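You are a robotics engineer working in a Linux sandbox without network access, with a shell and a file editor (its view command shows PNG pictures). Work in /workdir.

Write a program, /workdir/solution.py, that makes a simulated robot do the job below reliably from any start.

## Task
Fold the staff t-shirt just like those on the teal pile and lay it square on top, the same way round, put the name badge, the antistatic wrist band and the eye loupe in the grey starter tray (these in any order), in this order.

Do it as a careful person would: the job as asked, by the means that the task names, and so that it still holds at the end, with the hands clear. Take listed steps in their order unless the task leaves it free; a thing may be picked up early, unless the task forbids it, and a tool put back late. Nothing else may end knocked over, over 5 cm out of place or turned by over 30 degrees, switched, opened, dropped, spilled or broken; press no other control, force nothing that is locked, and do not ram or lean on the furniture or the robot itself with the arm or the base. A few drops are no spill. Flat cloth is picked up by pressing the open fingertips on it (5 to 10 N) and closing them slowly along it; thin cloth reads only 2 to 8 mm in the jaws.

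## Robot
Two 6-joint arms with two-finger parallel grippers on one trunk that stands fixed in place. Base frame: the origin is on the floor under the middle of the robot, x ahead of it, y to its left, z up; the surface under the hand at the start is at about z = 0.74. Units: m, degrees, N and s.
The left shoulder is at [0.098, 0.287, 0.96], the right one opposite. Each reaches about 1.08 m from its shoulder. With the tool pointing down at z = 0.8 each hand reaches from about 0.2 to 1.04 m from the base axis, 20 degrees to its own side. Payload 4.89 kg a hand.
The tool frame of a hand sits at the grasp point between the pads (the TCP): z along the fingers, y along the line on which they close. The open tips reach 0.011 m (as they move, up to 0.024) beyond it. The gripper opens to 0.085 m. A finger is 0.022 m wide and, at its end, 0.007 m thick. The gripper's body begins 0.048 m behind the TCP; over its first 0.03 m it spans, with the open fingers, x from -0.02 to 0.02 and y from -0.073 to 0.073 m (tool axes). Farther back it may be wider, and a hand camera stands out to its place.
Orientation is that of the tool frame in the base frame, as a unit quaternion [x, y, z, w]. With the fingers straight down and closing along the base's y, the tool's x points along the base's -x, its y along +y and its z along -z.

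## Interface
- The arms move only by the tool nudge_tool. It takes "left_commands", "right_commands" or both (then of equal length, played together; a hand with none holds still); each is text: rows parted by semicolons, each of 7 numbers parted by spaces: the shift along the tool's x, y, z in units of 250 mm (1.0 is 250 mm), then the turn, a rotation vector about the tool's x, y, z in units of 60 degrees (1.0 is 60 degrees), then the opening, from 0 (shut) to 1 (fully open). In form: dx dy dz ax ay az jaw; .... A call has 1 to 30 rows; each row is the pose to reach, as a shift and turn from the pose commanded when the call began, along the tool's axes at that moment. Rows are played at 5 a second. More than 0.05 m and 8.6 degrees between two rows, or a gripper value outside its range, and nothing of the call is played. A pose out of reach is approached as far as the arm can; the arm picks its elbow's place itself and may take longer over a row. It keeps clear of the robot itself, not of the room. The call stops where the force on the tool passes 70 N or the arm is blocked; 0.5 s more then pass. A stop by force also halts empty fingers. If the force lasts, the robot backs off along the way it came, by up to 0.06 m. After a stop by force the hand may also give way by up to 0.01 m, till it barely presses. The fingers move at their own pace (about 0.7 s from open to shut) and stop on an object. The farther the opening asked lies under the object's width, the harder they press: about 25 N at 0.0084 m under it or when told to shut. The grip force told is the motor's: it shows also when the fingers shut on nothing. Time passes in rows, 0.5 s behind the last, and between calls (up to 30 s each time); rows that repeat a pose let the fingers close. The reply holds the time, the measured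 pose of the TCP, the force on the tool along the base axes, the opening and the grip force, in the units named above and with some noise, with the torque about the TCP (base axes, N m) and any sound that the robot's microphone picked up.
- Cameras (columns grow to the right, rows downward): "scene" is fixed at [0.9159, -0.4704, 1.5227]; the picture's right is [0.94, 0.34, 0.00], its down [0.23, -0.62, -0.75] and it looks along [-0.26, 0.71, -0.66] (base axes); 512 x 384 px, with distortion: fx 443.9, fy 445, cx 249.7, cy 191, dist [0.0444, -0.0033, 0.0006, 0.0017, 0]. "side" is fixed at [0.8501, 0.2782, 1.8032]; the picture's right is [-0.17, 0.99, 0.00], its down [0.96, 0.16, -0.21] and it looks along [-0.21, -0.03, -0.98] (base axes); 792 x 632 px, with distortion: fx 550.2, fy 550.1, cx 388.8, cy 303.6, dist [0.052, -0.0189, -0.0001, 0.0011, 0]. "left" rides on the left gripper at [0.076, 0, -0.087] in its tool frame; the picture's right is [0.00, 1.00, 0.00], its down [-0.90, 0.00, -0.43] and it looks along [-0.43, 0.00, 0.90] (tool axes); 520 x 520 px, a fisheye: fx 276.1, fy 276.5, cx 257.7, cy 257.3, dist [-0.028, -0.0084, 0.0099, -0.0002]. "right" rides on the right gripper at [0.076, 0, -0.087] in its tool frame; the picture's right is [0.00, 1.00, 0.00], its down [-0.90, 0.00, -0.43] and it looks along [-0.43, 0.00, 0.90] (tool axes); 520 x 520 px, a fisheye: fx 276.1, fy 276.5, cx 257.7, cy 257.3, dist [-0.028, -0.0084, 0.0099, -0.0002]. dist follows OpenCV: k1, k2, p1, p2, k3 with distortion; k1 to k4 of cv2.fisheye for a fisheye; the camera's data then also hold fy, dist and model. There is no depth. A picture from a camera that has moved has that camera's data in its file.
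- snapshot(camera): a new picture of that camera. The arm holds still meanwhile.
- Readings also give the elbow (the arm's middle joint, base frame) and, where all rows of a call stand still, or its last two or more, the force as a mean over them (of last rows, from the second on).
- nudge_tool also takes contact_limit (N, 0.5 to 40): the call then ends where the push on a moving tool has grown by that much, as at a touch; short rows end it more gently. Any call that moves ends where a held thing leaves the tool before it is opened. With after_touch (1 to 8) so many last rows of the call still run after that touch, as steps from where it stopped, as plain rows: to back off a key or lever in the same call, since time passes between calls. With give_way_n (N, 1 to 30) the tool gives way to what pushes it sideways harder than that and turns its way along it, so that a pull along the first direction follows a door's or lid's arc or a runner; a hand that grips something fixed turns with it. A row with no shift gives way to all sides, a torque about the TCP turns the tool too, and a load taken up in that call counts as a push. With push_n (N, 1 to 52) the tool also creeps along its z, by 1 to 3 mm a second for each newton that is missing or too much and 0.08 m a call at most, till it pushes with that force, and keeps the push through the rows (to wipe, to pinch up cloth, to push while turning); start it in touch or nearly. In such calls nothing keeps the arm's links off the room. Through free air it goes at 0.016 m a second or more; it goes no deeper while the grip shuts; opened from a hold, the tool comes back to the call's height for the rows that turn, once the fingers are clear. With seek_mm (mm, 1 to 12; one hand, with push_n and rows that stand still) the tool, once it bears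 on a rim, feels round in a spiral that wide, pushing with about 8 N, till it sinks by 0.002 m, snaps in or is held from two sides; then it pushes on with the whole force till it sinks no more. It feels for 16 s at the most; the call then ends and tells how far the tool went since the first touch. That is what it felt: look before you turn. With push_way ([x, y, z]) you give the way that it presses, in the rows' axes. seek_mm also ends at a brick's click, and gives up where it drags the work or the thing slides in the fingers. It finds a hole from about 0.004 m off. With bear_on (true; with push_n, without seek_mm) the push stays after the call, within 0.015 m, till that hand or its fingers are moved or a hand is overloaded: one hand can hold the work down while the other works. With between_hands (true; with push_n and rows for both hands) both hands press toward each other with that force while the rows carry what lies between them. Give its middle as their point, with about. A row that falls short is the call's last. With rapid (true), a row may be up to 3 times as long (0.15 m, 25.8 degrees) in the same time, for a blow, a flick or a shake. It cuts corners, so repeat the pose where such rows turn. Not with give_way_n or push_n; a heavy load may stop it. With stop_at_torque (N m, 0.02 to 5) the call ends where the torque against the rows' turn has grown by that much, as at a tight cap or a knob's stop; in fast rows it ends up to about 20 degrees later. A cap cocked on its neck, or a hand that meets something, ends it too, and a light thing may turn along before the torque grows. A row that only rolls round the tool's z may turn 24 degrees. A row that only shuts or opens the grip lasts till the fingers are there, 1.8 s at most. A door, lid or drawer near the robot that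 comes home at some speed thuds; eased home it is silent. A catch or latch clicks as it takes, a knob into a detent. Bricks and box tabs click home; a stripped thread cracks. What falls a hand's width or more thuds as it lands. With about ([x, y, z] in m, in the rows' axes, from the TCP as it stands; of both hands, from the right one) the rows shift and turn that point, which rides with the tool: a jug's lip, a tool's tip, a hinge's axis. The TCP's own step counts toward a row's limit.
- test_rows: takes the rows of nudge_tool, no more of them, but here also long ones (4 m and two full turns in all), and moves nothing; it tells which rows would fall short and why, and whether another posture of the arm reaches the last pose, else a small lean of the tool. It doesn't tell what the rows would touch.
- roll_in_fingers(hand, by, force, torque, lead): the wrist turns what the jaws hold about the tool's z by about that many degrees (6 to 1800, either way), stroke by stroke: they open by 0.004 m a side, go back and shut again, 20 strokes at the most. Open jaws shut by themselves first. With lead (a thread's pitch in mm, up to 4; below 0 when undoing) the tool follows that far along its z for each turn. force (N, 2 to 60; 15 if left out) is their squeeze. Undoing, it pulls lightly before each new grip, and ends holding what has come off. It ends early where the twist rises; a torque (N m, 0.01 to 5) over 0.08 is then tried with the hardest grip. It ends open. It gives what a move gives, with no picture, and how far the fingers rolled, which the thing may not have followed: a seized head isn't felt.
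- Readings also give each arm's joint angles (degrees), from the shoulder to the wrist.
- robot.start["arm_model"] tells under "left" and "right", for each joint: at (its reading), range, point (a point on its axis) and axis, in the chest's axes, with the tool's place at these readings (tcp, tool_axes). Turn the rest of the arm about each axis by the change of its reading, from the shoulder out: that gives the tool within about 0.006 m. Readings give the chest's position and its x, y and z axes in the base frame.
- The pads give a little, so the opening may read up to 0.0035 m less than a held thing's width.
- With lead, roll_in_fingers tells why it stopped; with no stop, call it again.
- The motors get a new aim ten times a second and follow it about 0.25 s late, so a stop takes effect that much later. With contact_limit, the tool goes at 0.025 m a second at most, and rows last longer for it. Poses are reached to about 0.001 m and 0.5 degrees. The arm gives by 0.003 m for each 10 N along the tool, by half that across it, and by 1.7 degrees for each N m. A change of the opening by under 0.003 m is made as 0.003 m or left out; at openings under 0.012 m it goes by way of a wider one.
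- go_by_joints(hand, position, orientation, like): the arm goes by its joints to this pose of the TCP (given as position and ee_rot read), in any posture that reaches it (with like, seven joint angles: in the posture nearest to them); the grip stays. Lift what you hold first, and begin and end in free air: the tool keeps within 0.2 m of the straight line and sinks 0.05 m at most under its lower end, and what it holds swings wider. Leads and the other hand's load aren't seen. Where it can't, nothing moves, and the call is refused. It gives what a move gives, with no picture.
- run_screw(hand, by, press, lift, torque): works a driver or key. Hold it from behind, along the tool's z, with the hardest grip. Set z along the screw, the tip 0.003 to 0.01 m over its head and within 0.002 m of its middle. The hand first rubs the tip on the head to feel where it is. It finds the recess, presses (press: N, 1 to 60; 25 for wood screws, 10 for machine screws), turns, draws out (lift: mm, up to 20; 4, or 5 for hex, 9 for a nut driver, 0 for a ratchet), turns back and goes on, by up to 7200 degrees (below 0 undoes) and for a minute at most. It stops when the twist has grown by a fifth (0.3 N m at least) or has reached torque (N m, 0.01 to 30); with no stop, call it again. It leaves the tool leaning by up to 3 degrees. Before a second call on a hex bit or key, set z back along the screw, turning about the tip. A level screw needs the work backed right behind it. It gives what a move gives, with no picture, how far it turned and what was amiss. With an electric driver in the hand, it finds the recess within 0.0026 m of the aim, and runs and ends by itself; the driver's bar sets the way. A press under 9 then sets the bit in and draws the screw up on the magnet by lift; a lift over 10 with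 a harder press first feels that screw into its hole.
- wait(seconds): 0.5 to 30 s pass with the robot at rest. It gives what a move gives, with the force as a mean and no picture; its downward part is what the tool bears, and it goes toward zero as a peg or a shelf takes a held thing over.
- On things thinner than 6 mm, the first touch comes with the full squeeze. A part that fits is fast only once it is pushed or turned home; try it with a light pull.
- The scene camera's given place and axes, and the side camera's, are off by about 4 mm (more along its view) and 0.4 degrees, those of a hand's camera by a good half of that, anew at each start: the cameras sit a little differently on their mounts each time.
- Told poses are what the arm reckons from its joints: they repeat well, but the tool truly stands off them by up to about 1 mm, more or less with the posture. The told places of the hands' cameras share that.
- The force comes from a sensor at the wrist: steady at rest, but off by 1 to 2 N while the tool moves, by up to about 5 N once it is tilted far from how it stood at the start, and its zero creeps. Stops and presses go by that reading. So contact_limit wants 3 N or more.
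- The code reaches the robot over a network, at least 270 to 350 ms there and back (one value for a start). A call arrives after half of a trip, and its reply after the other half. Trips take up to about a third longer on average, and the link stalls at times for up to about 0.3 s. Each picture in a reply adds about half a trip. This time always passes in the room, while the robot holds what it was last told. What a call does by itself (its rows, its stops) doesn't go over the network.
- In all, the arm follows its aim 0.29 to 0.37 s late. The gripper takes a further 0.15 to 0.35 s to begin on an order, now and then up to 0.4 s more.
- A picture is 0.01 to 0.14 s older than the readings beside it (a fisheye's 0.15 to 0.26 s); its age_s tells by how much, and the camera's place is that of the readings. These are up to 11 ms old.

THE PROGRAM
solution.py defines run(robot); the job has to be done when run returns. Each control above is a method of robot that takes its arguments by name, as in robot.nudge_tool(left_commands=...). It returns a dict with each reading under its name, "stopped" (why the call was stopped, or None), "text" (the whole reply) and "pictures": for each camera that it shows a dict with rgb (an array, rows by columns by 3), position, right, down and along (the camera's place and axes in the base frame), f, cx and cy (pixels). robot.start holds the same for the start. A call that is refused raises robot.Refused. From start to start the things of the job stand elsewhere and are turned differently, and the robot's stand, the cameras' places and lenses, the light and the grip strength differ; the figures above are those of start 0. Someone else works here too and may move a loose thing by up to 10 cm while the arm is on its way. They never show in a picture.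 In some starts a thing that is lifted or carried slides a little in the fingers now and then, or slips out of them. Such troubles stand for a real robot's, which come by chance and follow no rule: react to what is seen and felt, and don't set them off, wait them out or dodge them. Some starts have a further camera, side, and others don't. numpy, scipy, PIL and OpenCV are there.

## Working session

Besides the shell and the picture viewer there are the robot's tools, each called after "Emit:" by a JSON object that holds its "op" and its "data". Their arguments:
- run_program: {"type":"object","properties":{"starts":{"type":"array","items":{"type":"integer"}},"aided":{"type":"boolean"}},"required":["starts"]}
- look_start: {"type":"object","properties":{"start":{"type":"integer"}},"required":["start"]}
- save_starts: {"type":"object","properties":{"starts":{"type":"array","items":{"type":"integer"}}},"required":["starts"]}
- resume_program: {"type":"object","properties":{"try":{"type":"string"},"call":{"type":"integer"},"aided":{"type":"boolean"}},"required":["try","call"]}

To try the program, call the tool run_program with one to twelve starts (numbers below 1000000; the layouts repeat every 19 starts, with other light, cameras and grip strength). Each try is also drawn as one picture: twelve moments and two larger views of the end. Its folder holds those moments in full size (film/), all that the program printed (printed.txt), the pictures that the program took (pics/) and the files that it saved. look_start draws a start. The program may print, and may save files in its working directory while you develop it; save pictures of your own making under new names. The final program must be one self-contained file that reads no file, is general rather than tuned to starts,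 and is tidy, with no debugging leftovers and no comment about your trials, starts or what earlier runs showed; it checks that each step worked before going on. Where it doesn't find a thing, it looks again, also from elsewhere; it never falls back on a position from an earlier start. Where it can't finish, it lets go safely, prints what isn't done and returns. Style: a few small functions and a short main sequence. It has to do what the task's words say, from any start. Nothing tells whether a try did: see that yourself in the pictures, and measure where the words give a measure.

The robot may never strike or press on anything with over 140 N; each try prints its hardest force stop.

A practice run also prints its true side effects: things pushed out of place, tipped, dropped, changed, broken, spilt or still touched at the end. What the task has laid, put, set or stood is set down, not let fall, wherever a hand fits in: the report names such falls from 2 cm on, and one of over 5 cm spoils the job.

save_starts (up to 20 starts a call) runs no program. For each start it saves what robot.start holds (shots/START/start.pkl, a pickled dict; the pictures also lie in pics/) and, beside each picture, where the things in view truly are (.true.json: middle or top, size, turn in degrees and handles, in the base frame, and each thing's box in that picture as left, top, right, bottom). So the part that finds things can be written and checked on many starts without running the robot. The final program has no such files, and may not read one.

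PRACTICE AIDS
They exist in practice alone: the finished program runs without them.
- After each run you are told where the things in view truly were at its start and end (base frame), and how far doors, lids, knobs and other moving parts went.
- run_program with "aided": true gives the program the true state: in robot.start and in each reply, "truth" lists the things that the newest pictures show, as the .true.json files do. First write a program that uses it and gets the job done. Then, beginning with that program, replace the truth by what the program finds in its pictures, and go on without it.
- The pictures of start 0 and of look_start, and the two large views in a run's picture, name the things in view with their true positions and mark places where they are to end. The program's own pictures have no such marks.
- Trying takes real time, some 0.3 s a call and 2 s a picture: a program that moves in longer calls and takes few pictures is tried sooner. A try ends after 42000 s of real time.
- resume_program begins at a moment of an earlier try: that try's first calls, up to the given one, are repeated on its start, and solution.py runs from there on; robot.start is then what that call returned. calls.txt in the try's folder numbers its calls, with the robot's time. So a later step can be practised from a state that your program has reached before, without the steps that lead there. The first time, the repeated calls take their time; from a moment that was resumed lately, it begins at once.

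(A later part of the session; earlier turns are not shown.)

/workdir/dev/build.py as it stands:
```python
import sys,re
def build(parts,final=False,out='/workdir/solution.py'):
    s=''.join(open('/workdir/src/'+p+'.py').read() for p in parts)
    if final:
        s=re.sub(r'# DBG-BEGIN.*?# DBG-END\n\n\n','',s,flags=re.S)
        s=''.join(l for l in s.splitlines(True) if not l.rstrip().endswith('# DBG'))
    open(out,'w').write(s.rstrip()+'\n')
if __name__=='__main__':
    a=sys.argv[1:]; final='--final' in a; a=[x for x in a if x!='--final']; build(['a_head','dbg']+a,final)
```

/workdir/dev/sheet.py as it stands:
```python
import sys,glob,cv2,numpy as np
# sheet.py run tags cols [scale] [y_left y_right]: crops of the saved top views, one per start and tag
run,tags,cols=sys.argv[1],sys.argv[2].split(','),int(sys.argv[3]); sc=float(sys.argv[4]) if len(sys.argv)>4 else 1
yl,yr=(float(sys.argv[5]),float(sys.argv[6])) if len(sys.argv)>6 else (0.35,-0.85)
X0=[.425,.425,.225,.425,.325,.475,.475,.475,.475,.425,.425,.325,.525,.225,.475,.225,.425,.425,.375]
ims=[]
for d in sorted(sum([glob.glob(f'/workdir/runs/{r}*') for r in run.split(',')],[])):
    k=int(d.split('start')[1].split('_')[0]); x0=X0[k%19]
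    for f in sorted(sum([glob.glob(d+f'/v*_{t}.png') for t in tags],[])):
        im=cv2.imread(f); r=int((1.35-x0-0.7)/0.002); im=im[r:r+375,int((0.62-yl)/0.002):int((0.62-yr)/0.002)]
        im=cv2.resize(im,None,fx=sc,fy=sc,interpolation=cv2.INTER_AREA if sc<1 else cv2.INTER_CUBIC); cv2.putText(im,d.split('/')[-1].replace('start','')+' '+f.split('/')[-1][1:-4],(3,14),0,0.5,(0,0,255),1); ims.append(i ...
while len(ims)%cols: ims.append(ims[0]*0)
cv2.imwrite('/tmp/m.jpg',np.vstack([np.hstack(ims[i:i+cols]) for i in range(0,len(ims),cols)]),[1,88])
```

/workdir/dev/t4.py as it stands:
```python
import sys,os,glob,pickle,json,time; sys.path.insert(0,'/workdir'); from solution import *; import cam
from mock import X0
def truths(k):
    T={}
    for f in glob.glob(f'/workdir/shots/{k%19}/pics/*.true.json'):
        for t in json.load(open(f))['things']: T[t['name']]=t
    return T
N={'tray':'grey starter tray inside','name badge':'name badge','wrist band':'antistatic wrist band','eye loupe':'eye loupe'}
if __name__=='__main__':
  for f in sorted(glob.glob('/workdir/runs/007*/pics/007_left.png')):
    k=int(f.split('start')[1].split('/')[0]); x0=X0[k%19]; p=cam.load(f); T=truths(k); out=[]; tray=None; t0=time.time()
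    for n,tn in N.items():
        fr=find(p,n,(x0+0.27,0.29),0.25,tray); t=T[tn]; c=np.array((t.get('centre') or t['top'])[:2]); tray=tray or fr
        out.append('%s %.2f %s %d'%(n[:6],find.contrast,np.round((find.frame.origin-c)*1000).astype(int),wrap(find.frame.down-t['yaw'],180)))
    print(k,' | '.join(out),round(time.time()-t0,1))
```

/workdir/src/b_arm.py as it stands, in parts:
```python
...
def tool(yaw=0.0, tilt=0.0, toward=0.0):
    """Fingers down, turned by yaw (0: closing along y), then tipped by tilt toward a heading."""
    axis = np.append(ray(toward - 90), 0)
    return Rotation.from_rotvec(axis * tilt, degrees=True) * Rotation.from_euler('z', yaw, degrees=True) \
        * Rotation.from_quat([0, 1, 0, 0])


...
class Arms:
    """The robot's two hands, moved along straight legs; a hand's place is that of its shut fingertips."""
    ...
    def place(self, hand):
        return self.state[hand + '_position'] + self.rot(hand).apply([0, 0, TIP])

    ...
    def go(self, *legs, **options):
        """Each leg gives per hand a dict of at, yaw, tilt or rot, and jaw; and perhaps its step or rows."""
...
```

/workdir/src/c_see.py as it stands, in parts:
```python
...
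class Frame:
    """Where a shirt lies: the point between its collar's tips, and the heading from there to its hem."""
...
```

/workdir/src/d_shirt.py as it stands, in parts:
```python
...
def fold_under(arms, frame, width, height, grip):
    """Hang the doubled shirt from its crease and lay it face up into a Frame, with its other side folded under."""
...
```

View /tmp/m.jpg

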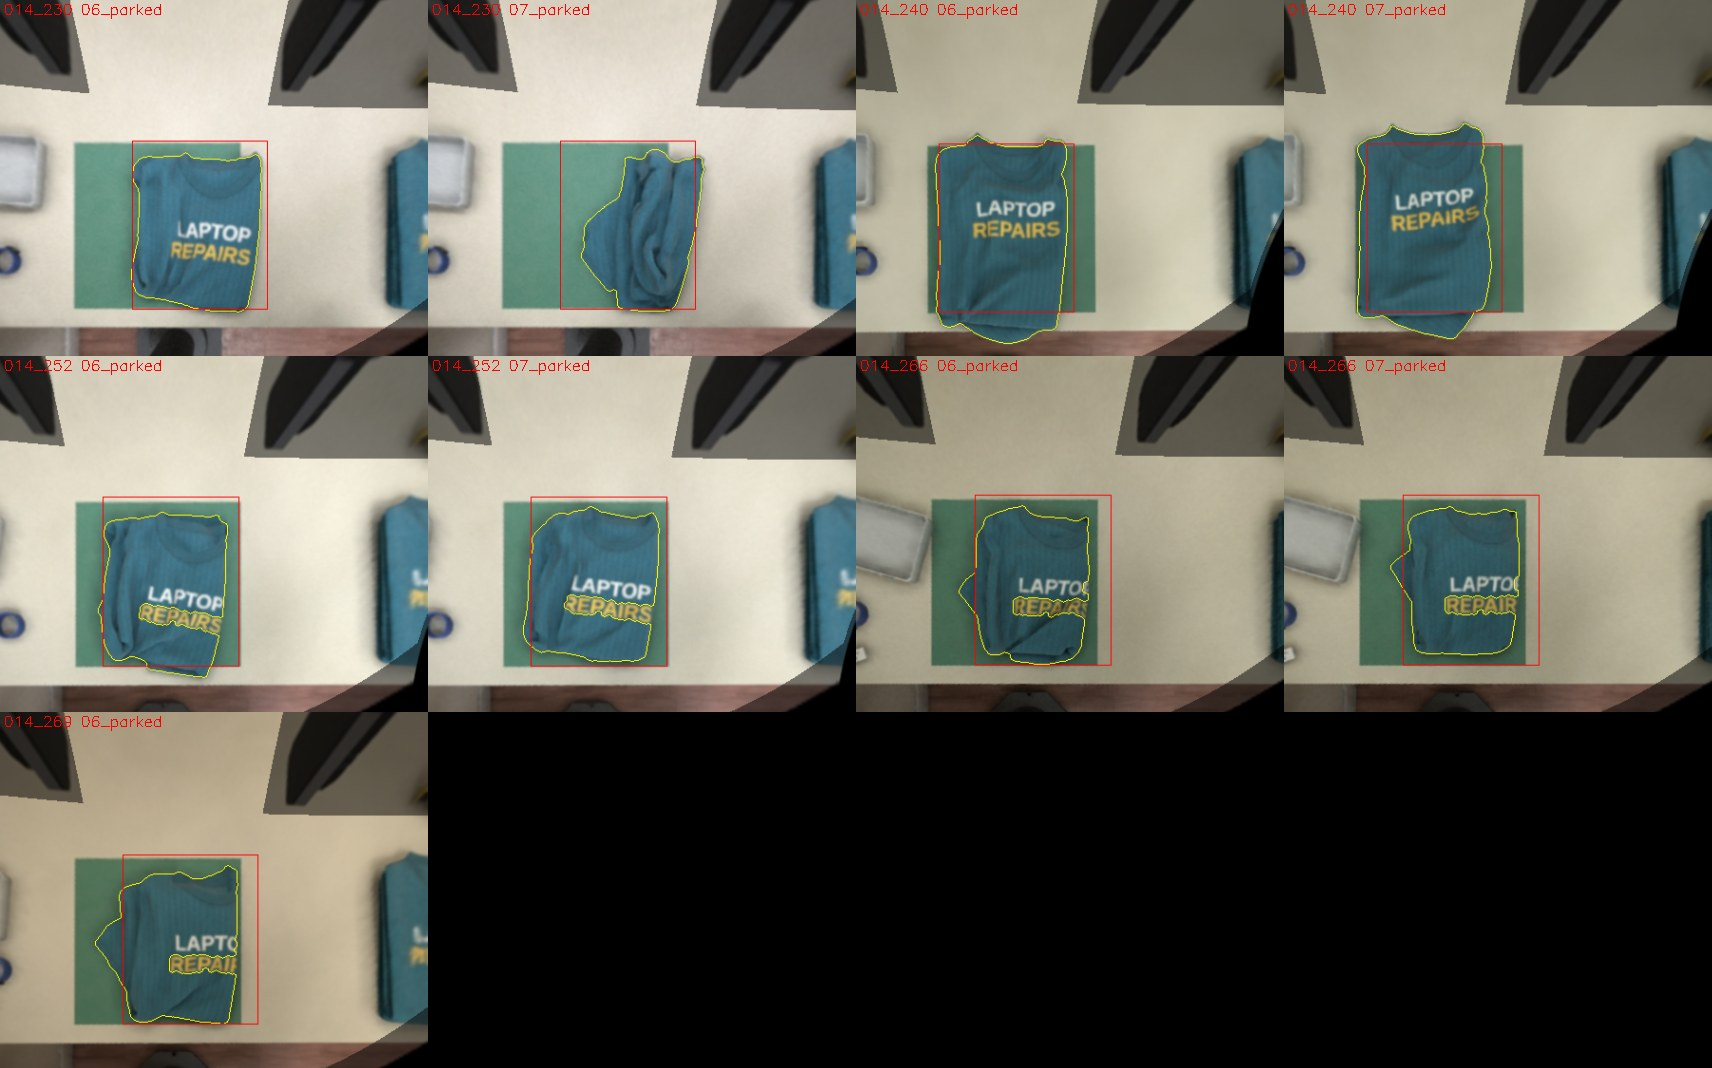

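View /workdir/start0/pics/000_scene.png

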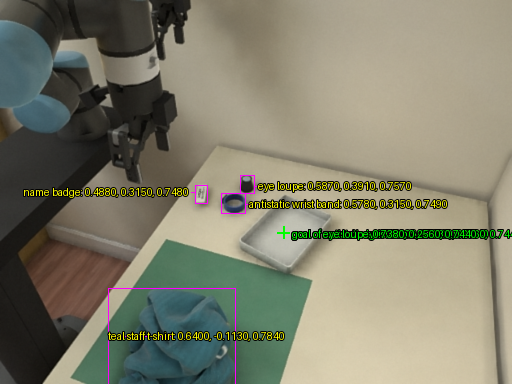

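```bash
cd /workdir; python3 dev/sheet.py 014 flat,double 4 0.85 0.3 -0.7; tail -32 runs/014_start240/trace.txt | cut -c1-250
```

```text
   t=185.6/2092 l[0.551, 0.095, 0.779] f[0.2, -0.3, 0.4] w51.1 r[0.834, 0.097, 0.777] f[-0.3, -0.4, -0.4] w51.1  
        own [[0.595, -0.043, 0.769], [0.697, 0.026, 0.749], [0.831, 0.079, 0.741], [0.802, -0.026, 0.752]] neck [0.927, -0.033, 0.742] open 0.31 top 0.792
   t=193.8/2204 l[0.551, 0.096, 0.769] f[0.3, -1.1, 6.7] w5.2 r[0.835, 0.097, 0.771] f[-1.1, -1.4, 6.6] w7.0 {'push_n': 7, 'push_way': [0.079, 0.0018, 0.9969]} 
        own [[0.595, -0.032, 0.769], [0.699, 0.038, 0.749], [0.833, 0.092, 0.74], [0.805, -0.006, 0.749]] neck [0.93, -0.012, 0.742] open 0.29 top 0.791
   t=200.4/2310 l[0.562, 0.049, 1.269] f[0.9, -0.1, -0.2] w4.8 r[0.843, 0.036, 1.264] f[-1.9, -0.2, -1.8] w6.7  
        own [[0.636, 0.121, 1.043], [0.8, 0.095, 1.036], [0.852, 0.048, 1.228], [0.839, 0.022, 1.138]] neck [0.943, 0.033, 1.148] open 0.11 top 1.291
   t=207.3/2416 l[0.561, 0.086, 0.794] f[1.3, 0.1, 0.7] w4.8 r[0.855, 0.079, 0.795] f[-0.5, 0.0, -0.9] w6.7  
        own [[0.621, -0.042, 0.748], [0.764, -0.007, 0.741], [0.849, 0.082, 0.756], [0.836, -0.022, 0.756]] neck [0.951, -0.018, 0.742] open 0.29 top 0.812
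   t=208.5/2436 l[0.56, 0.101, 0.778] f[1.1, 0.3, 1.1] w4.8 r[0.853, 0.094, 0.78] f[-0.8, -0.7, -0.3] w6.7  
        own [[0.621, -0.033, 0.748], [0.763, 0.003, 0.741], [0.847, 0.095, 0.742], [0.836, -0.01, 0.756]] neck [0.952, -0.006, 0.742] open 0.3 top 0.797
   t=211.4/2469 l[0.559, 0.102, 0.877] f[0.5, 0.5, 0.7] w51.1 r[0.853, 0.094, 0.88] f[0.8, 0.0, -1.2] w50.7  
        own [[0.621, -0.033, 0.748], [0.764, 0.003, 0.741], [0.847, 0.093, 0.742], [0.836, -0.012, 0.756]] neck [0.953, -0.007, 0.742] open 0.32 top 0.795
   t=214.4/2474 l[0.449, 0.3, 1.104] f[0.2, 0.0, -0.3] w51.1 r[0.722, -0.022, 1.143] f[0.4, -0.2, -1.0] w84.7  
        own [[0.621, -0.033, 0.748], [0.764, 0.003, 0.741], [0.847, 0.093, 0.742], [0.836, -0.012, 0.756]] neck [0.953, -0.007, 0.742] open 0.32 top 0.795
   t=221.9/2480 l[0.449, 0.3, 1.104] f[0.2, 0.1, -0.2] w51.1 r[0.744, -0.738, 0.757] f[0.7, -1.8, -0.1] w84.7  
        own [[0.621, -0.033, 0.748], [0.764, 0.003, 0.741], [0.847, 0.093, 0.742], [0.836, -0.012, 0.756]] neck [0.953, -0.007, 0.742] open 0.32 top 0.795
   t=226.0/2488 l[0.449, 0.3, 1.104] f[0.0, 0.1, 0.2] w51.1 r[0.746, -0.501, 0.757] f[0.2, -2.1, 1.2] w85.1  
        own [[0.621, -0.033, 0.748], [0.764, 0.003, 0.741], [0.847, 0.093, 0.742], [0.836, -0.012, 0.756]] neck [0.953, -0.007, 0.742] open 0.32 top 0.795
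   t=228.0/2490 l[0.449, 0.3, 1.104] f[-0.1, 0.3, 0.0] w51.1 r[0.744, -0.525, 0.903] f[0.5, -0.5, -0.1] w84.7  
        own [[0.621, -0.033, 0.748], [0.764, 0.003, 0.741], [0.847, 0.093, 0.742], [0.836, -0.012, 0.756]] neck [0.953, -0.007, 0.742] open 0.32 top 0.795
   t=231.7/2492 l[0.449, 0.3, 1.104] f[0.3, 0.1, 0.1] w51.1 r[0.765, -0.342, 1.124] f[0.8, -0.6, -0.3] w84.7  
        own [[0.621, -0.033, 0.748], [0.764, 0.003, 0.741], [0.847, 0.093, 0.742], [0.836, -0.012, 0.756]] neck [0.953, -0.007, 0.742] open 0.32 top 0.795
   t=236.6/2502 l[0.571, 0.113, 0.777] f[0.6, -0.1, 0.6] w51.1 r[0.855, 0.113, 0.778] f[0.2, 0.4, -1.0] w50.7  
        own [[0.621, -0.033, 0.748], [0.764, 0.003, 0.741], [0.847, 0.093, 0.741], [0.836, -0.012, 0.756]] neck [0.953, -0.007, 0.742] open 0.32 top 0.796
   t=246.8/2631 l[0.571, 0.113, 0.77] f[0.4, 0.1, 7.1] w7.8 r[0.855, 0.113, 0.778] f[0.2, 0.3, -0.9] w50.7 {'push_n': 7, 'push_way': [-0.0, -0.002, 1.0]} 
        own [[0.615, -0.019, 0.748], [0.762, 0.005, 0.741], [0.847, 0.093, 0.741], [0.833, -0.012, 0.756]] neck [0.953, -0.007, 0.742] open 0.31 top 0.797
   t=255.3/2773 l[0.571, 0.113, 0.77] f[0.7, 0.1, 6.5] w7.8 r[0.856, 0.112, 0.772] f[-1.1, -0.9, 7.3] w8.1 {'push_n': 7, 'push_way': [0.2598, -0.0025, 0.9657]} 
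        own [[0.616, -0.018, 0.748], [0.764, 0.014, 0.742], [0.847, 0.107, 0.74], [0.835, 0.003, 0.756]] neck [0.954, 0.009, 0.742] open 0.3 top 0.796
   t=262.1/2863 l[0.555, -0.268, 1.306] f[0.3, 0.4, 0.0] w6.3 r[0.844, -0.275, 1.304] f[-1.1, 0.0, -2.3] w7.8  
        own [[0.569, -0.235, 1.062], [0.646, -0.284, 0.847], [0.836, -0.255, 0.821], [0.843, -0.271, 1.163]] neck [0.936, -0.302, 1.181] open 0.1 top 1.314
   t=265.1/2901 l[0.559, -0.429, 1.14] f[0.0, 0.5, 0.7] w6.3 r[0.856, -0.443, 1.14] f[0.1, 0.1, -1.3] w7.8  
        own [[0.577, -0.395, 0.901], [0.645, -0.358, 0.786], [0.831, -0.272, 0.783], [0.837, -0.431, 1.003]] neck [0.926, -0.481, 1.004] open 0.16 top 1.15
```

View /tmp/m.jpg

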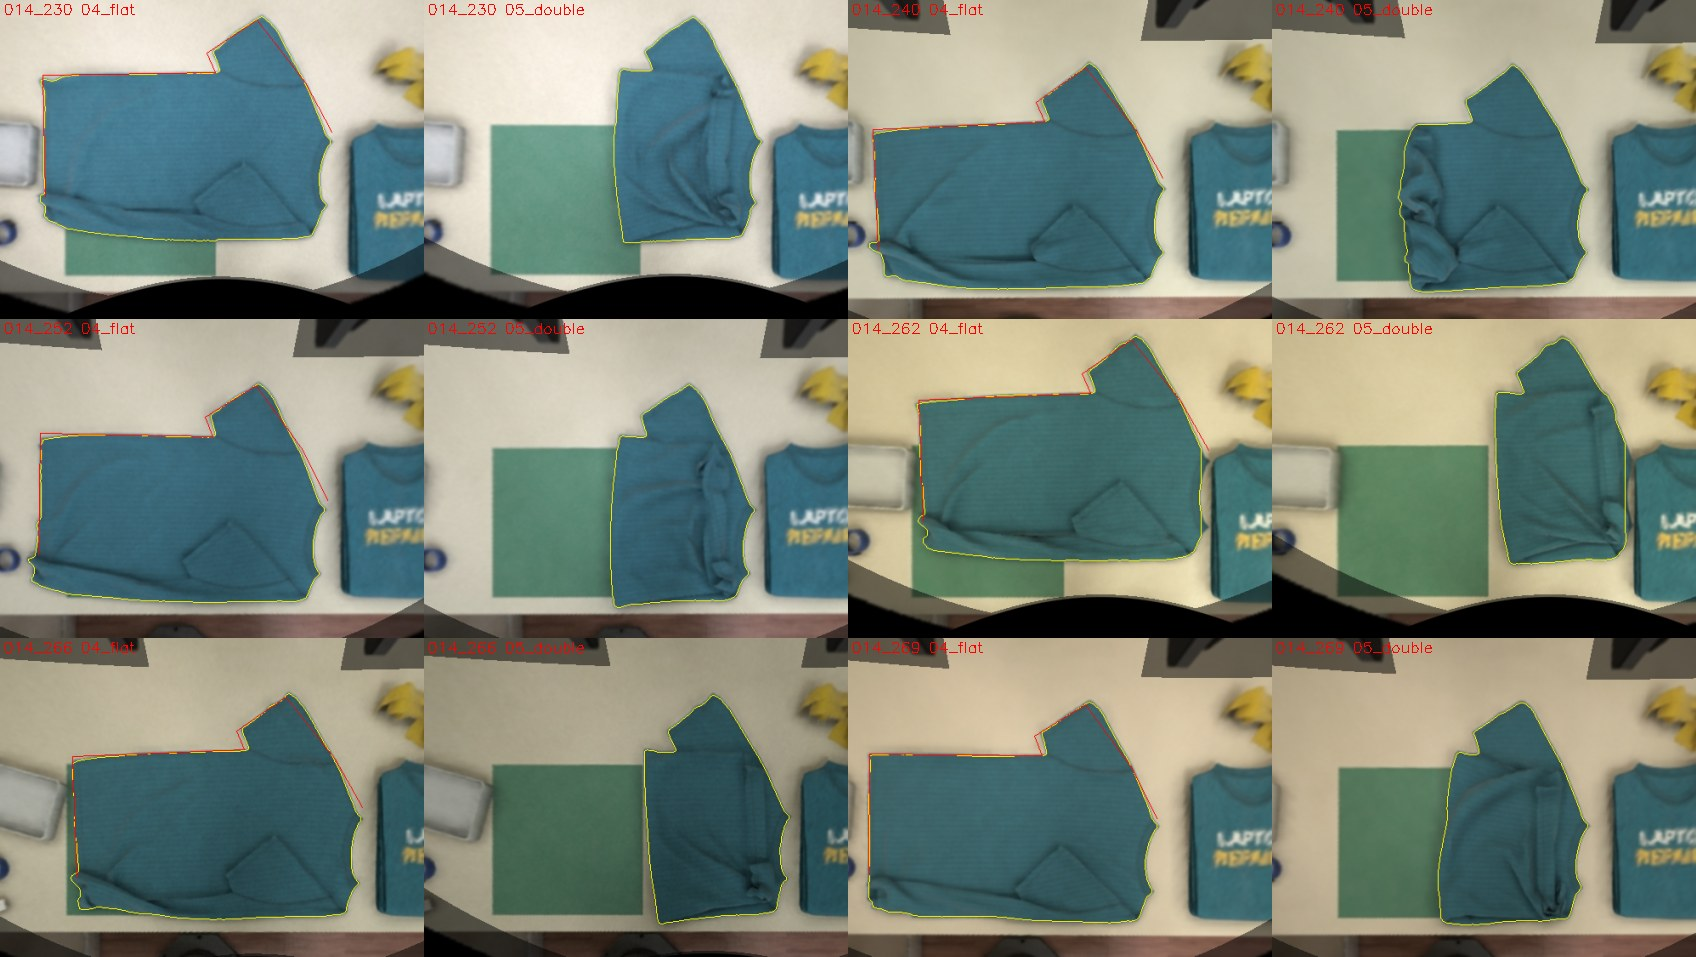

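```bash
cd /workdir; grep -v '^ *own' runs/014_start240/trace.txt | grep -v '^#' | sed -n 20,36p | cut -c1-220; echo; tail -5 runs/014_start240/calls.txt | cut -c1-600; echo; grep -v '^ *own' runs/014_start262/trace.txt | grep -v '^#' | tail -8 | cut -c1-220;  tail -3 runs/014_start262/calls.txt | cut -c1-400
```

```text
   t=96.3/1123 l[0.911, 0.222, 1.34] f[-1.5, -3.1, 0.0] w5.6 r[0.911, -0.406, 1.262] f[-2.8, 3.3, -2.8] w4.8 {'contact_limit': 3.5} stopped in row 2 (right hand): the force on the tool changed by as much as was asked; th
   t=103.2/1214 l[0.598, 0.222, 0.82] f[-0.2, -0.1, -0.1] w5.6 r[0.566, -0.379, 0.775] f[-0.6, 0.7, -1.5] w4.8  
   t=104.8/1245 l[0.646, 0.215, 0.779] f[-0.3, -0.5, 0.2] w5.6 r[0.565, -0.381, 0.776] f[-0.7, 1.2, -1.6] w4.8  
   t=107.5/1277 l[0.646, 0.215, 0.879] f[0.1, -0.2, -0.1] w34.4 r[0.565, -0.381, 0.876] f[-1.6, 0.3, -1.7] w33.7  
   t=111.3/1280 l[0.449, 0.3, 1.102] f[0.1, -0.4, -0.2] w34.4 r[0.764, -0.195, 1.223] f[0.5, -0.1, -0.7] w85.1  
   t=116.2/1292 l[0.604, 0.203, 0.771] f[0.4, -0.4, 0.8] w42.5 r[0.799, 0.207, 0.771] f[0.6, -1.3, 0.8] w42.9  
   t=124.2/1403 l[0.605, 0.202, 0.77] f[1.7, 0.0, 6.9] w5.2 r[0.799, 0.207, 0.771] f[0.6, -1.1, 1.1] w42.9 {'push_n': 7, 'push_way': [-0.0001, 0.0028, 1.0]} 
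   t=132.1/1505 l[0.605, 0.202, 0.77] f[2.0, 0.4, 6.8] w5.2 r[0.799, 0.208, 0.769] f[-0.1, -1.5, 6.9] w4.4 {'push_n': 7, 'push_way': [-0.4067, -0.0042, 0.9136]} 
   t=135.1/1544 l[0.614, -0.047, 0.978] f[0.3, 0.2, -0.1] w5.2 r[0.808, -0.049, 0.988] f[0.0, 0.1, -0.4] w4.1  
   t=137.8/1570 l[0.614, -0.046, 1.078] f[0.3, 0.1, -0.5] w42.2 r[0.808, -0.048, 1.087] f[0.3, -0.7, 0.0] w42.9  
   t=141.4/1573 l[0.45, 0.299, 1.104] f[-0.1, -0.1, 0.2] w42.2 r[0.754, -0.26, 1.224] f[-0.3, 0.0, -0.9] w85.1  
   t=145.9/1586 l[0.566, -0.048, 0.778] f[0.3, -0.2, 0.3] w51.1 r[0.581, -0.347, 0.778] f[0.9, 0.0, 0.0] w51.1  
   t=158.5/1791 l[0.566, -0.049, 0.773] f[-0.7, -0.4, 7.0] w5.9 r[0.582, -0.346, 0.768] f[1.9, 0.6, 7.5] w7.0 {'push_n': 7, 'push_way': [0.0008, -0.0035, 1.0]} 
   t=165.4/1894 l[0.558, 0.048, 1.269] f[1.0, 0.6, -0.3] w5.2 r[0.85, 0.038, 1.264] f[-1.8, -0.4, -1.7] w6.3  
   t=167.2/1917 l[0.555, 0.05, 1.272] f[0.9, 0.1, -0.2] w5.2 r[0.847, 0.038, 1.269] f[-1.6, -0.1, -1.7] w6.3  
   t=174.2/2016 l[0.554, 0.082, 0.795] f[0.4, 0.1, 1.2] w5.2 r[0.858, 0.077, 0.796] f[0.0, -0.4, -1.5] w6.3  
   t=175.3/2036 l[0.554, 0.102, 0.78] f[0.6, -0.9, 4.9] w5.6 r[0.856, 0.094, 0.779] f[-0.1, -0.4, -0.6] w6.3  

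62 236.6 s nudge_tool
63 246.8 s nudge_tool
64 255.3 s nudge_tool
65 262.1 s nudge_tool
66 265.1 s nudge_tool

   t=139.3/1508 l[0.428, -0.478, 0.784] f[1.5, 1.1, 1.5] w6.7 r[0.693, -0.475, 0.786] f[-2.2, 0.2, 0.2] w3.2  
   t=142.1/1550 l[0.428, -0.478, 0.884] f[0.0, 0.2, 0.0] w42.9 r[0.693, -0.475, 0.886] f[-0.2, -0.6, -0.7] w42.2  
   t=147.3/1558 l[0.452, 0.302, 1.1] f[-0.2, -0.3, 0.5] w42.9 r[0.567, -0.368, 1.224] f[0.2, -0.2, 0.0] w84.8  
   t=152.8/1571 l[0.376, -0.275, 0.779] f[0.1, -0.7, 1.1] w50.9 r[0.385, -0.449, 0.778] f[-0.6, 0.1, 0.7] w50.9  
   t=158.1/1665 l[0.376, -0.276, 0.773] f[0.9, 0.0, 6.4] w7.0 r[0.384, -0.449, 0.771] f[-1.0, 0.5, 6.7] w3.2 {'push_n': 7, 'push_way': [-0.0777, -0.0019, 0.997]} 
   t=160.1/1701 l[0.376, -0.276, 0.773] f[0.7, 0.3, 6.4] w7.0 r[0.391, -0.447, 0.775] f[-0.8, -0.2, 0.3] w63.7  
   t=169.4/1891 l[0.376, -0.276, 0.773] f[0.6, 0.1, 6.5] w7.0 r[0.392, -0.447, 0.771] f[1.2, 0.1, 6.7] w6.4 {'push_n': 7, 'push_way': [-0.1592, -0.0024, 0.9872]} 
   t=176.4/2015 l[0.347, -0.072, 1.272] f[-0.2, -0.3, 0.3] w6.4 r[0.515, -0.107, 1.271] f[-0.9, -0.3, -0.5] w6.1  
45 160.1 s nudge_tool
46 169.4 s nudge_tool
47 176.4 s nudge_tool
```

```bash
cd /workdir; grep -v '^#' runs/014_start230/trace.txt | tail -44 | cut -c1-200; ls runs/014_start230 runs/014_start230/film
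```

```text
   t=168.4/1995 l[0.318, -0.058, 1.271] f[1.0, 0.2, -0.1] w4.5 r[0.522, -0.06, 1.271] f[-1.2, 0.1, -1.0] w6.4  
        own [[0.561, 0.002, 1.193], [0.544, 0.02, 0.892], [0.44, -0.06, 0.744], [0.448, -0.063, 1.098]] neck [0.588, -0.062, 1.086] open 0.08 top 1.269
   t=170.4/2031 l[0.315, -0.06, 1.275] f[1.0, 0.0, -0.5] w4.5 r[0.518, -0.059, 1.274] f[-0.8, 0.5, -0.8] w6.4  
        own [[0.561, 0.001, 1.195], [0.576, -0.026, 0.891], [0.431, -0.076, 0.747], [0.445, -0.065, 1.102]] neck [0.584, -0.07, 1.089] open 0.07 top 1.273
   t=177.4/2134 l[0.317, -0.025, 0.796] f[0.6, -0.1, 0.7] w4.5 r[0.52, -0.027, 0.797] f[-0.5, -0.8, 0.3] w6.4  
        own [[0.559, -0.013, 0.742], [0.596, -0.131, 0.744], [0.423, -0.044, 0.741], [0.44, -0.154, 0.773]] neck [0.579, -0.179, 0.753] open 0.23 top 0.795
   t=178.6/2156 l[0.314, -0.007, 0.781] f[1.6, -0.6, 4.1] w4.5 r[0.519, -0.006, 0.781] f[-1.3, -1.2, 4.6] w6.7  
        own [[0.556, -0.007, 0.741], [0.595, -0.115, 0.744], [0.421, -0.035, 0.741], [0.44, -0.138, 0.772]] neck [0.579, -0.159, 0.752] open 0.23 top 0.782
   t=182.2/2210 l[0.315, -0.006, 0.88] f[-0.1, 0.4, -0.3] w51.2 r[0.518, -0.007, 0.879] f[-0.7, 0.7, -0.7] w50.7  
        own [[0.558, -0.014, 0.743], [0.594, -0.118, 0.744], [0.42, -0.041, 0.741], [0.44, -0.144, 0.772]] neck [0.578, -0.165, 0.75] open 0.24 top 0.794
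   t=185.6/2219 l[0.451, 0.298, 1.105] f[0.5, -0.3, 0.1] w51.2 r[0.428, -0.124, 1.144] f[-0.4, 0.7, -0.6] w84.8  
        own [[0.558, -0.014, 0.743], [0.594, -0.118, 0.744], [0.42, -0.041, 0.741], [0.44, -0.144, 0.772]] neck [0.578, -0.165, 0.75] open 0.24 top 0.794
   t=190.0/2231 l[0.316, -0.01, 0.777] f[0.6, 0.4, 0.8] w51.2 r[0.507, -0.011, 0.779] f[-0.2, -0.3, 0.6] w51.2  
        own [[0.558, -0.014, 0.742], [0.594, -0.117, 0.744], [0.42, -0.041, 0.741], [0.44, -0.144, 0.772]] neck [0.578, -0.164, 0.75] open 0.24 top 0.787
   t=197.7/2371 l[0.317, -0.011, 0.773] f[-0.6, 1.2, 7.7] w8.1 r[0.507, -0.011, 0.774] f[-0.8, -1.1, 7.2] w7.3 {'push_n': 7, 'push_way': [-0.052, -0.0009, 0.9986]} 
        own [[0.559, -0.002, 0.742], [0.595, -0.113, 0.744], [0.42, -0.037, 0.741], [0.444, -0.137, 0.771]] neck [0.579, -0.157, 0.753] open 0.23 top 0.788
   t=200.3/2417 l[0.317, -0.153, 0.921] f[0.4, 0.5, -0.3] w7.3 r[0.505, -0.172, 0.938] f[-0.9, 0.9, -0.9] w6.7  
        own [[0.598, -0.135, 0.851], [0.595, -0.115, 0.744], [0.42, -0.036, 0.741], [0.454, -0.16, 0.787]] neck [0.588, -0.199, 0.785] open 0.18 top 0.951
   t=201.7/2438 l[0.318, -0.174, 0.937] f[0.5, 0.2, 0.2] w7.3 r[0.506, -0.204, 0.962] f[-1.0, 0.6, -1.3] w6.7  
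        own [[0.6, -0.171, 0.873], [0.595, -0.115, 0.744], [0.42, -0.036, 0.741], [0.464, -0.196, 0.805]] neck [0.584, -0.256, 0.812] open 0.19 top 0.975
   t=204.7/2467 l[0.317, -0.174, 1.037] f[-0.1, 0.2, 0.5] w51.5 r[0.507, -0.204, 1.062] f[-0.2, 0.4, -0.4] w51.5  
        own [[0.599, -0.171, 0.744], [0.596, -0.115, 0.745], [0.42, -0.036, 0.741], [0.46, -0.174, 0.769]] neck [0.584, -0.232, 0.758] open 0.18 top 0.845
   t=208.5/2469 l[0.45, 0.3, 1.104] f[0.5, 0.0, -0.3] w51.5 r[0.429, -0.124, 1.144] f[-0.3, 0.2, -0.3] w85.1  
        own [[0.599, -0.171, 0.744], [0.596, -0.115, 0.745], [0.42, -0.036, 0.741], [0.46, -0.174, 0.769]] neck [0.584, -0.232, 0.758] open 0.18 top 0.845
   t=216.1/2477 l[0.45, 0.3, 1.104] f[0.4, 0.4, 0.0] w51.5 r[0.451, -0.75, 0.756] f[0.0, -1.5, 0.9] w85.1  
        own [[0.599, -0.171, 0.744], [0.596, -0.115, 0.745], [0.42, -0.036, 0.741], [0.46, -0.174, 0.769]] neck [0.584, -0.232, 0.758] open 0.18 top 0.845
   t=219.1/2482 l[0.45, 0.3, 1.104] f[0.2, 0.1, 0.3] w51.5 r[0.451, -0.604, 0.757] f[0.2, -1.6, 0.8] w85.1  
        own [[0.599, -0.171, 0.744], [0.596, -0.115, 0.745], [0.42, -0.036, 0.741], [0.46, -0.174, 0.769]] neck [0.584, -0.232, 0.758] open 0.18 top 0.845
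   t=221.1/2486 l[0.45, 0.3, 1.104] f[0.3, 0.8, 0.1] w51.5 r[0.451, -0.629, 0.903] f[0.1, -0.1, -0.4] w85.1  
        own [[0.599, -0.171, 0.744], [0.596, -0.115, 0.745], [0.42, -0.036, 0.741], [0.46, -0.174, 0.769]] neck [0.584, -0.232, 0.758] open 0.18 top 0.845
   t=224.9/2489 l[0.45, 0.3, 1.104] f[0.6, 0.3, -0.1] w51.5 r[0.47, -0.445, 1.124] f[0.6, 0.4, -0.8] w85.1  
        own [[0.599, -0.171, 0.744], [0.596, -0.115, 0.745], [0.42, -0.036, 0.741], [0.46, -0.174, 0.769]] neck [0.584, -0.232, 0.758] open 0.18 top 0.845
   t=229.4/2496 l[0.323, -0.064, 0.779] f[0.5, 0.7, 0.3] w51.5 r[0.514, -0.06, 0.78] f[0.1, 0.5, -0.5] w51.2  
        own [[0.599, -0.171, 0.744], [0.596, -0.115, 0.745], [0.42, -0.036, 0.741], [0.46, -0.174, 0.769]] neck [0.584, -0.232, 0.758] open 0.18 top 0.845
   t=232.4/2518 l[0.324, -0.064, 0.767] f[0.3, 0.2, 0.1] w0.0 r[0.513, -0.06, 0.766] f[-0.6, 0.1, 0.3] w0.0 {'push_n': 7, 'push_way': [-0.053, 0.0, 0.9986]} 
        own [[0.599, -0.171, 0.744], [0.596, -0.115, 0.745], [0.42, -0.036, 0.741], [0.46, -0.174, 0.769]] neck [0.584, -0.232, 0.758] open 0.19 top 0.845
   t=234.4/2535 l[0.322, -0.07, 0.777] f[-0.1, 0.5, 0.3] w64.4 r[0.513, -0.06, 0.766] f[-1.0, 0.4, 0.7] w0.0  
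        own [[0.599, -0.171, 0.744], [0.596, -0.115, 0.745], [0.42, -0.036, 0.741], [0.46, -0.174, 0.769]] neck [0.584, -0.232, 0.758] open 0.18 top 0.845
   t=238.7/2574 l[0.322, -0.071, 0.766] f[-0.3, 0.9, 6.0] w0.0 r[0.513, -0.06, 0.766] f[-0.7, 0.3, 0.4] w0.0 {'push_n': 7, 'push_way': [-0.0, 0.004, 1.0]} 
        own [[0.599, -0.171, 0.744], [0.596, -0.115, 0.745], [0.42, -0.036, 0.741], [0.46, -0.174, 0.769]] neck [0.584, -0.232, 0.758] open 0.18 top 0.845
   t=240.7/2596 l[0.322, -0.071, 0.766] f[-0.5, 1.3, 6.1] w0.0 r[0.514, -0.07, 0.777] f[-0.4, 0.7, 0.0] w64.1  
        own [[0.599, -0.171, 0.744], [0.596, -0.115, 0.745], [0.42, -0.036, 0.741], [0.46, -0.174, 0.769]] neck [0.584, -0.232, 0.758] open 0.18 top 0.845
   t=244.1/2633 l[0.322, -0.071, 0.766] f[-0.6, 0.8, 6.3] w0.0 r[0.513, -0.07, 0.766] f[-0.2, 0.2, -0.4] w0.0 {'push_n': 7, 'push_way': [-0.1038, -0.008, 0.9946]} 
        own [[0.599, -0.171, 0.744], [0.596, -0.115, 0.745], [0.42, -0.036, 0.741], [0.46, -0.174, 0.769]] neck [0.584, -0.232, 0.758] open 0.18 top 0.845
runs/014_start230:
calls.txt
film
film.png
pics
printed.txt
solution.py
trace.txt
v01_heap.png
v02_trail.png
v03_diagonal.png
v04_flat.png
v05_double.png
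v06_parked.png
v07_parked.png

runs/014_start230/film:
00_0s.png
01_11s.png
02_37s.png
03_48s.png
04_72s.png
05_88s.png
06_111s.png
07_133s.png
08_161s.png
09_182s.png
10_221s.png
11_244s.png
```

```bash
cd /workdir; grep -n '^def \|"""' src/x1.py src/x2.py src/x3.py | cut -c1-170 | head -70; cat dev/m1.py | head -80; sed -n 1,60p dev/kin.py
```

```text
src/x1.py:1:def truth(arms, name='staff'):
src/x1.py:5:def stretch(arms, most):
src/x1.py:6:    """Move the hands apart until the cloth between them is taut; returns their distance."""
src/x1.py:13:def main(robot):
src/x1.py:78:def run(robot):
src/x2.py:8:def truth(arms, name='staff'):
src/x2.py:12:def stretch(arms, most):
src/x2.py:13:    """Move the hands apart until the cloth between them is taut; returns their distance."""
src/x2.py:20:def survey(arms, x0):
src/x2.py:25:def fold_over(arms, pile, goals, height):
src/x2.py:26:    """Carry pinched cloth up over its crease and down to the goals, and leave it there."""
src/x2.py:37:def lay_on_pile(arms, pile, size, inset):
src/x2.py:70:def main(robot):
src/x2.py:169:def run(robot):
src/x3.py:7:def truth(arms, name='staff'):
src/x3.py:11:def stretch(arms, most):
src/x3.py:12:    """Move the hands apart until the cloth between them is taut; returns their distance."""
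src/x3.py:19:def survey(arms, xy, height=0.46):
src/x3.py:24:def slide_pile(arms, pile, goal):
src/x3.py:33:def s_lay(arms, frame, width, length, height):
src/x3.py:34:    """Hang the doubled shirt from its side and lay it into this frame, its other side folded under."""
src/x3.py:59:def main(robot):
src/x3.py:188:def run(robot):
"""Dry run of the shirt's motions with made-up sightings."""
import sys,os; sys.path.insert(0,'/workdir'); import solution as S, numpy as np, cam
from mock import Mock,X0
from t4 import truths,N
os.makedirs('/tmp/mock',exist_ok=True); os.chdir('/tmp/mock'); S.QUIET=True; S.show=S.report=lambda *a,**k:None
S.log=lambda *a:print('    ',*[np.round(x,3) if not isinstance(x,str) else x for x in a]) if a[0] in('x',) else None
PY={1:-.619,2:-.596,10:-.617,13:-.618,15:-.605,16:-.627,17:-.564,18:-.534}
fu=S.fold_under; sp=S.slide_pile; tb=S.take_by_crease; wr=S.within_reach
for k in map(int,sys.argv[1:]):
    k%=19; m=Mock(k); x0=m.x0; T=truths(k); own=T['teal staff t-shirt']['own_corners']; st={}
    S.front_edge=lambda v:x0
    S.find=lambda p,n,*a,**kw:S.Frame((T[N[n]].get('centre') or T[N[n]]['top'])[:2],T[N[n]]['yaw']%180)
    S.lobe=lambda v,c,a:(np.array(own[2][:2]),145)
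    S.left_tip=lambda v,c:(np.array([min(x0+0.25,0.66),0.03]),10)
    def mo(v,c,b,p,g,s,t): st['n']=st.get('n',0)+1; return g,0
    S.match_outline=mo
    S.View.cloth=lambda s,w=None:np.ones(s.seen.shape,bool)
    S.View.lettering=lambda s,c:[np.zeros((100*(st['n']%2),2))]*2
    S.rough_pile=lambda v:np.linalg.norm(v.xy-[x0+.23,-.63],axis=-1)<.1
    def init(s,*p): s.height=0.039; s.frame=S.Frame((x0+.226,PY.get(k,-.634)),181); s.size=np.array([.283,.353])
    S.Pile.__init__=init
    def slide(a,p,g): st['goal']=g; sp(a,p,g)
    S.slide_pile=slide
    def locate(s,v,w): s.frame=S.Frame(st['goal'],181)
    S.Pile.locate=locate
    S.edge=lambda f,p,ax,sg,span:np.array([1,1])*(0.143*sg if ax==0 else .695 if len(p)>9 else f.local(p)[:,1].max())
    S.take_by_crease=lambda a,f,p,sg,h:tb(a,f,f.world(np.array([[0,0],[0,.36]])-[0,.18*(sg>0)]),sg,h)
    def w(p): r=wr(p); print('     place',r.round(3)); return r
    S.within_reach=w
    print('== start',k,x0); S.run(m); print('time',round(m.t),'calls',m.n)
import numpy as np, pickle
from scipy.spatial.transform import Rotation as Rot
AM=pickle.load(open('/workdir/shots/0/start.pkl','rb'))['arm_model']
C=np.array([0,0,0.96])
def fk(h,q):
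    m=AM[h]; R=np.eye(3); t=np.zeros(3); pts=[];axs=[]
    for i in range(7):
        p=np.array(m['point'][i]); a=np.array(m['axis'][i])
        pts.append(R@p+t+C); axs.append(R@a)
        if i==2: continue
        Q=Rot.from_rotvec(a/np.linalg.norm(a)*np.radians(q[i]-m['at'][i])).as_matrix()
        t=R@(p-Q@p)+t; R=R@Q
    return R@np.array(m['tcp'])+t+C, R@np.array(m['tool_axes']).T, np.array(pts), np.array(axs)
def ik(h,p,r,q0=None,it=60):
    q=np.array(AM[h]['at'] if q0 is None else q0,float); Rt=r.as_matrix(); lim=np.array(AM[h]['range'])
    for _ in range(it):
        P,R,pts,axs=fk(h,q)
        e=np.r_[p-P,0.3*Rot.from_matrix(Rt@R.T).as_rotvec()]
        if np.linalg.norm(e)<2e-4: break
        J=np.vstack([np.cross(axs,P-pts).T,0.3*axs.T])
        dq=J.T@np.linalg.solve(J@J.T+1e-4*np.eye(6),e); dq*=min(1,0.25/np.abs(dq).max())
        q=np.clip(q+np.degrees(dq),lim[:,0],lim[:,1])
    return q,np.linalg.norm(e),pts
```

```bash
cd /workdir; cat dev/mock.py | head -120; ls shots | head -50; cat shots/0/pics/*right*.true.json 2>/dev/null | head -c 2500
```

```text
"""Kinematic stand-in for the robot: checks reach and room clearance of a program's motions."""
import numpy as np, pickle, json, glob, sys
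from scipy.spatial.transform import Rotation as Rot
from kin import fk, ik
X0=[.425,.425,.225,.425,.325,.475,.475,.475,.475,.425,.425,.325,.525,.225,.475,.225,.425,.425,.375]
def segdist(a,b,c,d):
    t=np.linspace(0,1,8)[:,None]; return np.linalg.norm((a+(b-a)*t)[:,None]-(c+(d-c)*t)[None],axis=-1).min()
class Mock:
    class Refused(Exception): pass
    def __init__(s,k,quiet=False):
        s.start=pickle.load(open(f'/workdir/shots/{k}/start.pkl','rb')); s.x0=X0[k%19]; s.wall=0.57+(0.05 if k in(17,18) else 0)
        T={}
        for f in glob.glob(f'/workdir/shots/{k}/pics/*.true.json'):
            for t in json.load(open(f))['things']: T[t['name']]=t
        s.start['truth']=list(T.values())
        s.q={h:np.array(s.start[h+'_joint angles']) for h in('left','right')}; s.jaw={'left':1,'right':1}; s.t=0; s.n=0; s.quiet=quiet
    def reply(s):
        r=dict(s.start); r['pictures']={}; r['time_s']=s.t; r['text']=''
        for h in s.q:
            P,R,pts,_=fk(h,s.q[h]); r[h+'_position']=P.round(4).tolist(); r[h+'_ee_rot']=Rot.from_matrix(R).as_quat().tolist(); r[h+'_joint angles']=s.q[h].tolist(); r[h+'_grip_width']=max(0.004,0.085*s.jaw[h]); r[h+'_elbow']=pts[3].tolist()
        return r
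    def chain(s,h):
        P,R,pts,_=fk(h,s.q[h]); return np.array([pts[3],pts[4],pts[5],pts[6],P-R[:,2]*0.06]),P+R@[0.076,0,-0.087],P
    def nudge_tool(s,left_commands=None,right_commands=None,**kw):
        s.n+=1
        rows={h:np.array([[float(v) for v in r.split()] for r in c.split(';')]) for h,c in(('left',left_commands),('right',right_commands)) if c}
        base={h:fk(h,s.q[h])[:2] for h in rows}; n=len(next(iter(rows.values()))); assert n<=30 and all(len(v)==n for v in rows.values())
        k=3 if kw.get('rapid') else 1
        for h,v in rows.items():
            w=np.vstack([np.zeros(7),v]); assert np.linalg.norm(np.diff(w[:,:3],axis=0),axis=1).max()*0.25<=0.05*k+1e-6,'row too long'
            r=Rot.from_rotvec(w[:,3:6]*60,degrees=True); assert np.degrees((r[:-1].inv()*r[1:]).magnitude()).max()<=8.6*k,'turn too long'
        bad={}
        def note(key,v,lim):
            if v<lim: bad[key]=min(bad.get(key,9),round(float(v),3))
        for i in range(n):
            for h,v in rows.items():
                P,R=base[h]; p=P+R@(v[i,:3]*0.25); r=Rot.from_matrix(R)*Rot.from_rotvec(v[i,3:6]*60,degrees=True)
                q,e,_=ik(h,p,r,s.q[h],it=25); note(h+' jump',-np.abs(q-s.q[h]).max(),-25*k); s.q[h]=q; s.jaw[h]=v[i,6]; note(h+' reach',-e,-0.003)
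                c,cam,P=s.chain(h)
                note(h+' wall',s.wall-c[:,1].max()-0.06,0.01)
                note(h+' table',min([c[j,2]-0.74-0.05 for j in range(4) if c[j,0]>s.x0-0.05]+[cam[2]-0.76 if cam[0]>s.x0-0.02 else 1]),0.005)
                note(h+' shelf',min(np.hypot(max(s.x0+0.5-x,0),max(1.46-z,z-1.54,0))-0.06 for x,y,z in np.vstack([c,P])),0.02)
                note(h+' trunk',min(np.hypot(max(x-0.16,0),max(z-0.96,0.85-z,0))-0.05 for x,y,z in np.vstack([c[1:],P])),0.01)
                note(h+' wrist sing',abs(np.sin(np.radians(q[5]))),0.17)
            a,b=s.chain('left')[0],s.chain('right')[0]
            note('arms',min(segdist(a[u],a[u+1],b[w],b[w+1]) for u in range(4) for w in range(4))-0.12,0.02)
        s.t+=n*0.2+0.9
        if bad and not s.quiet: print('  !! call',s.n,bad,{h:fk(h,s.q[h])[0].round(2).tolist() for h in rows})
        s.bad=bad
        return s.reply()
    def wait(s,seconds): s.t+=seconds; return s.reply()
    def snapshot(s,camera): s.n+=1; s.t+=0.4; return {'pictures':{camera:s.start['pictures'].get(camera)},'stopped':None}
if __name__=='__main__':
    import os; sys.path.insert(0,'/workdir'); import solution; os.makedirs('/tmp/mock',exist_ok=True); os.chdir('/tmp/mock')
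    solution.QUIET=True
    for k in sys.argv[1:]:
        m=Mock(int(k)); print('== start',k,'x0',m.x0); solution.run(m); print('time',round(m.t),'calls',m.n)
0
1
10
11
12
13
14
15
16
17
18
2
3
4
5
6
7
8
9
{"time_s": 0.0, "things": [{"name": "teal staff t-shirt", "centre": [0.64, -0.113, 0.784], "corners": [[0.743, -0.194, 0.75], [0.709, -0.042, 0.801], [0.555, -0.035, 0.743], [0.564, -0.255, 0.747]], "top_z": 0.884, "own_corners": [[0.545, -0.114, 0.744], [0.652, -0.095, 0.742], [0.55, -0.235, 0.752], [0.575, -0.048, 0.741]], "lies_open": 0.12, "neck": [0.748, -0.153, 0.744], "box": [102, 170, 237, 315]}, {"name": "name badge", "centre": [0.488, 0.315, 0.748], "size": [0.07, 0.024, 0.016], "yaw": 110.0, "tilt": 0, "foot_top_z": [0.74, 0.756], "box": [408, 136, 444, 169]}, {"name": "grey starter tray inside", "top": [0.738, 0.256, 0.744], "size": [0.19, 0.13], "yaw": -106.0}, {"name": "antistatic wrist band", "centre": [0.578, 0.315, 0.749], "size": [0.056, 0.06, 0.019], "yaw": -102.0, "tilt": 0, "foot_top_z": [0.74, 0.759], "box": [403, 182, 434, 220]}, {"name": "eye loupe", "centre": [0.587, 0.391, 0.757], "size": [0.038, 0.038, 0.034], "yaw": -166.0, "tilt": 0, "foot_top_z": [0.74, 0.774], "box": [437, 197, 462, 221]}]}
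```

```bash
cd /workdir; cat > src/x7.py <<'E'


import os
START = int(os.getcwd().split('start')[-1])
V = dict(drop=0, slack=0.028, apex=0.25, out=0.035, dip=0.001, again=1)


def run(robot):
    arms = Arms(robot)
    arms.check = lambda *a: None
    play = arms.play
    def loud(paths, **o):
        t = arms.state['time_s']
        try:
            r = play(paths, **o)
        except Trouble as e:
            print('TROUBLE', e); r = None
        n = len(next(iter(paths.values())))
        miss = [round(float(np.linalg.norm(arms.place(h) - p[-1][0])), 3) for h, p in paths.items()]
        print(n, round(arms.state['time_s'] - t, 1), miss, arms.state['text'][:500] if max(miss) > 0.005 else '')
        return r
    arms.play = loud
    if START == 12:
        arms.go({'left': dict(at=[0.317, -0.011, 0.9], yaw=0, jaw=0), 'right': dict(at=[0.507, -0.011, 0.9], yaw=0, jaw=0)})
        arms.go({'left': dict(at=[0.317, -0.011, 0.77]), 'right': dict(at=[0.507, -0.011, 0.77])})
        fold_under(arms, Frame((0.451, -0.125), 180), 0.284, 0.0, (0.035, 270))
    else:
        l, r = tool(-90, 0, -90), tool(-90, -24, -90)
        arms.go({'left': dict(at=[0.605, 0.1, 1.0], rot=l, yaw=-90, jaw=0), 'right': dict(at=[0.8, 0.1, 1.0], rot=r, yaw=-90, jaw=0)})
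        arms.go({'left': dict(at=[0.605, 0.2, 0.8], rot=l), 'right': dict(at=[0.8, 0.2, 0.8], rot=r)})
        arms.go({'left': dict(at=[0.617, -0.08, 1.02]), 'right': dict(at=[0.81, -0.07, 1.02]), 'step': 0.035},
                {'left': dict(at=[0.63, -0.36, 0.82]), 'right': dict(at=[0.82, -0.35, 0.82]), 'step': 0.03})
E
python3 dev/build.py b_arm c_see d_shirt e_things x7
```

```text
(no output)
```

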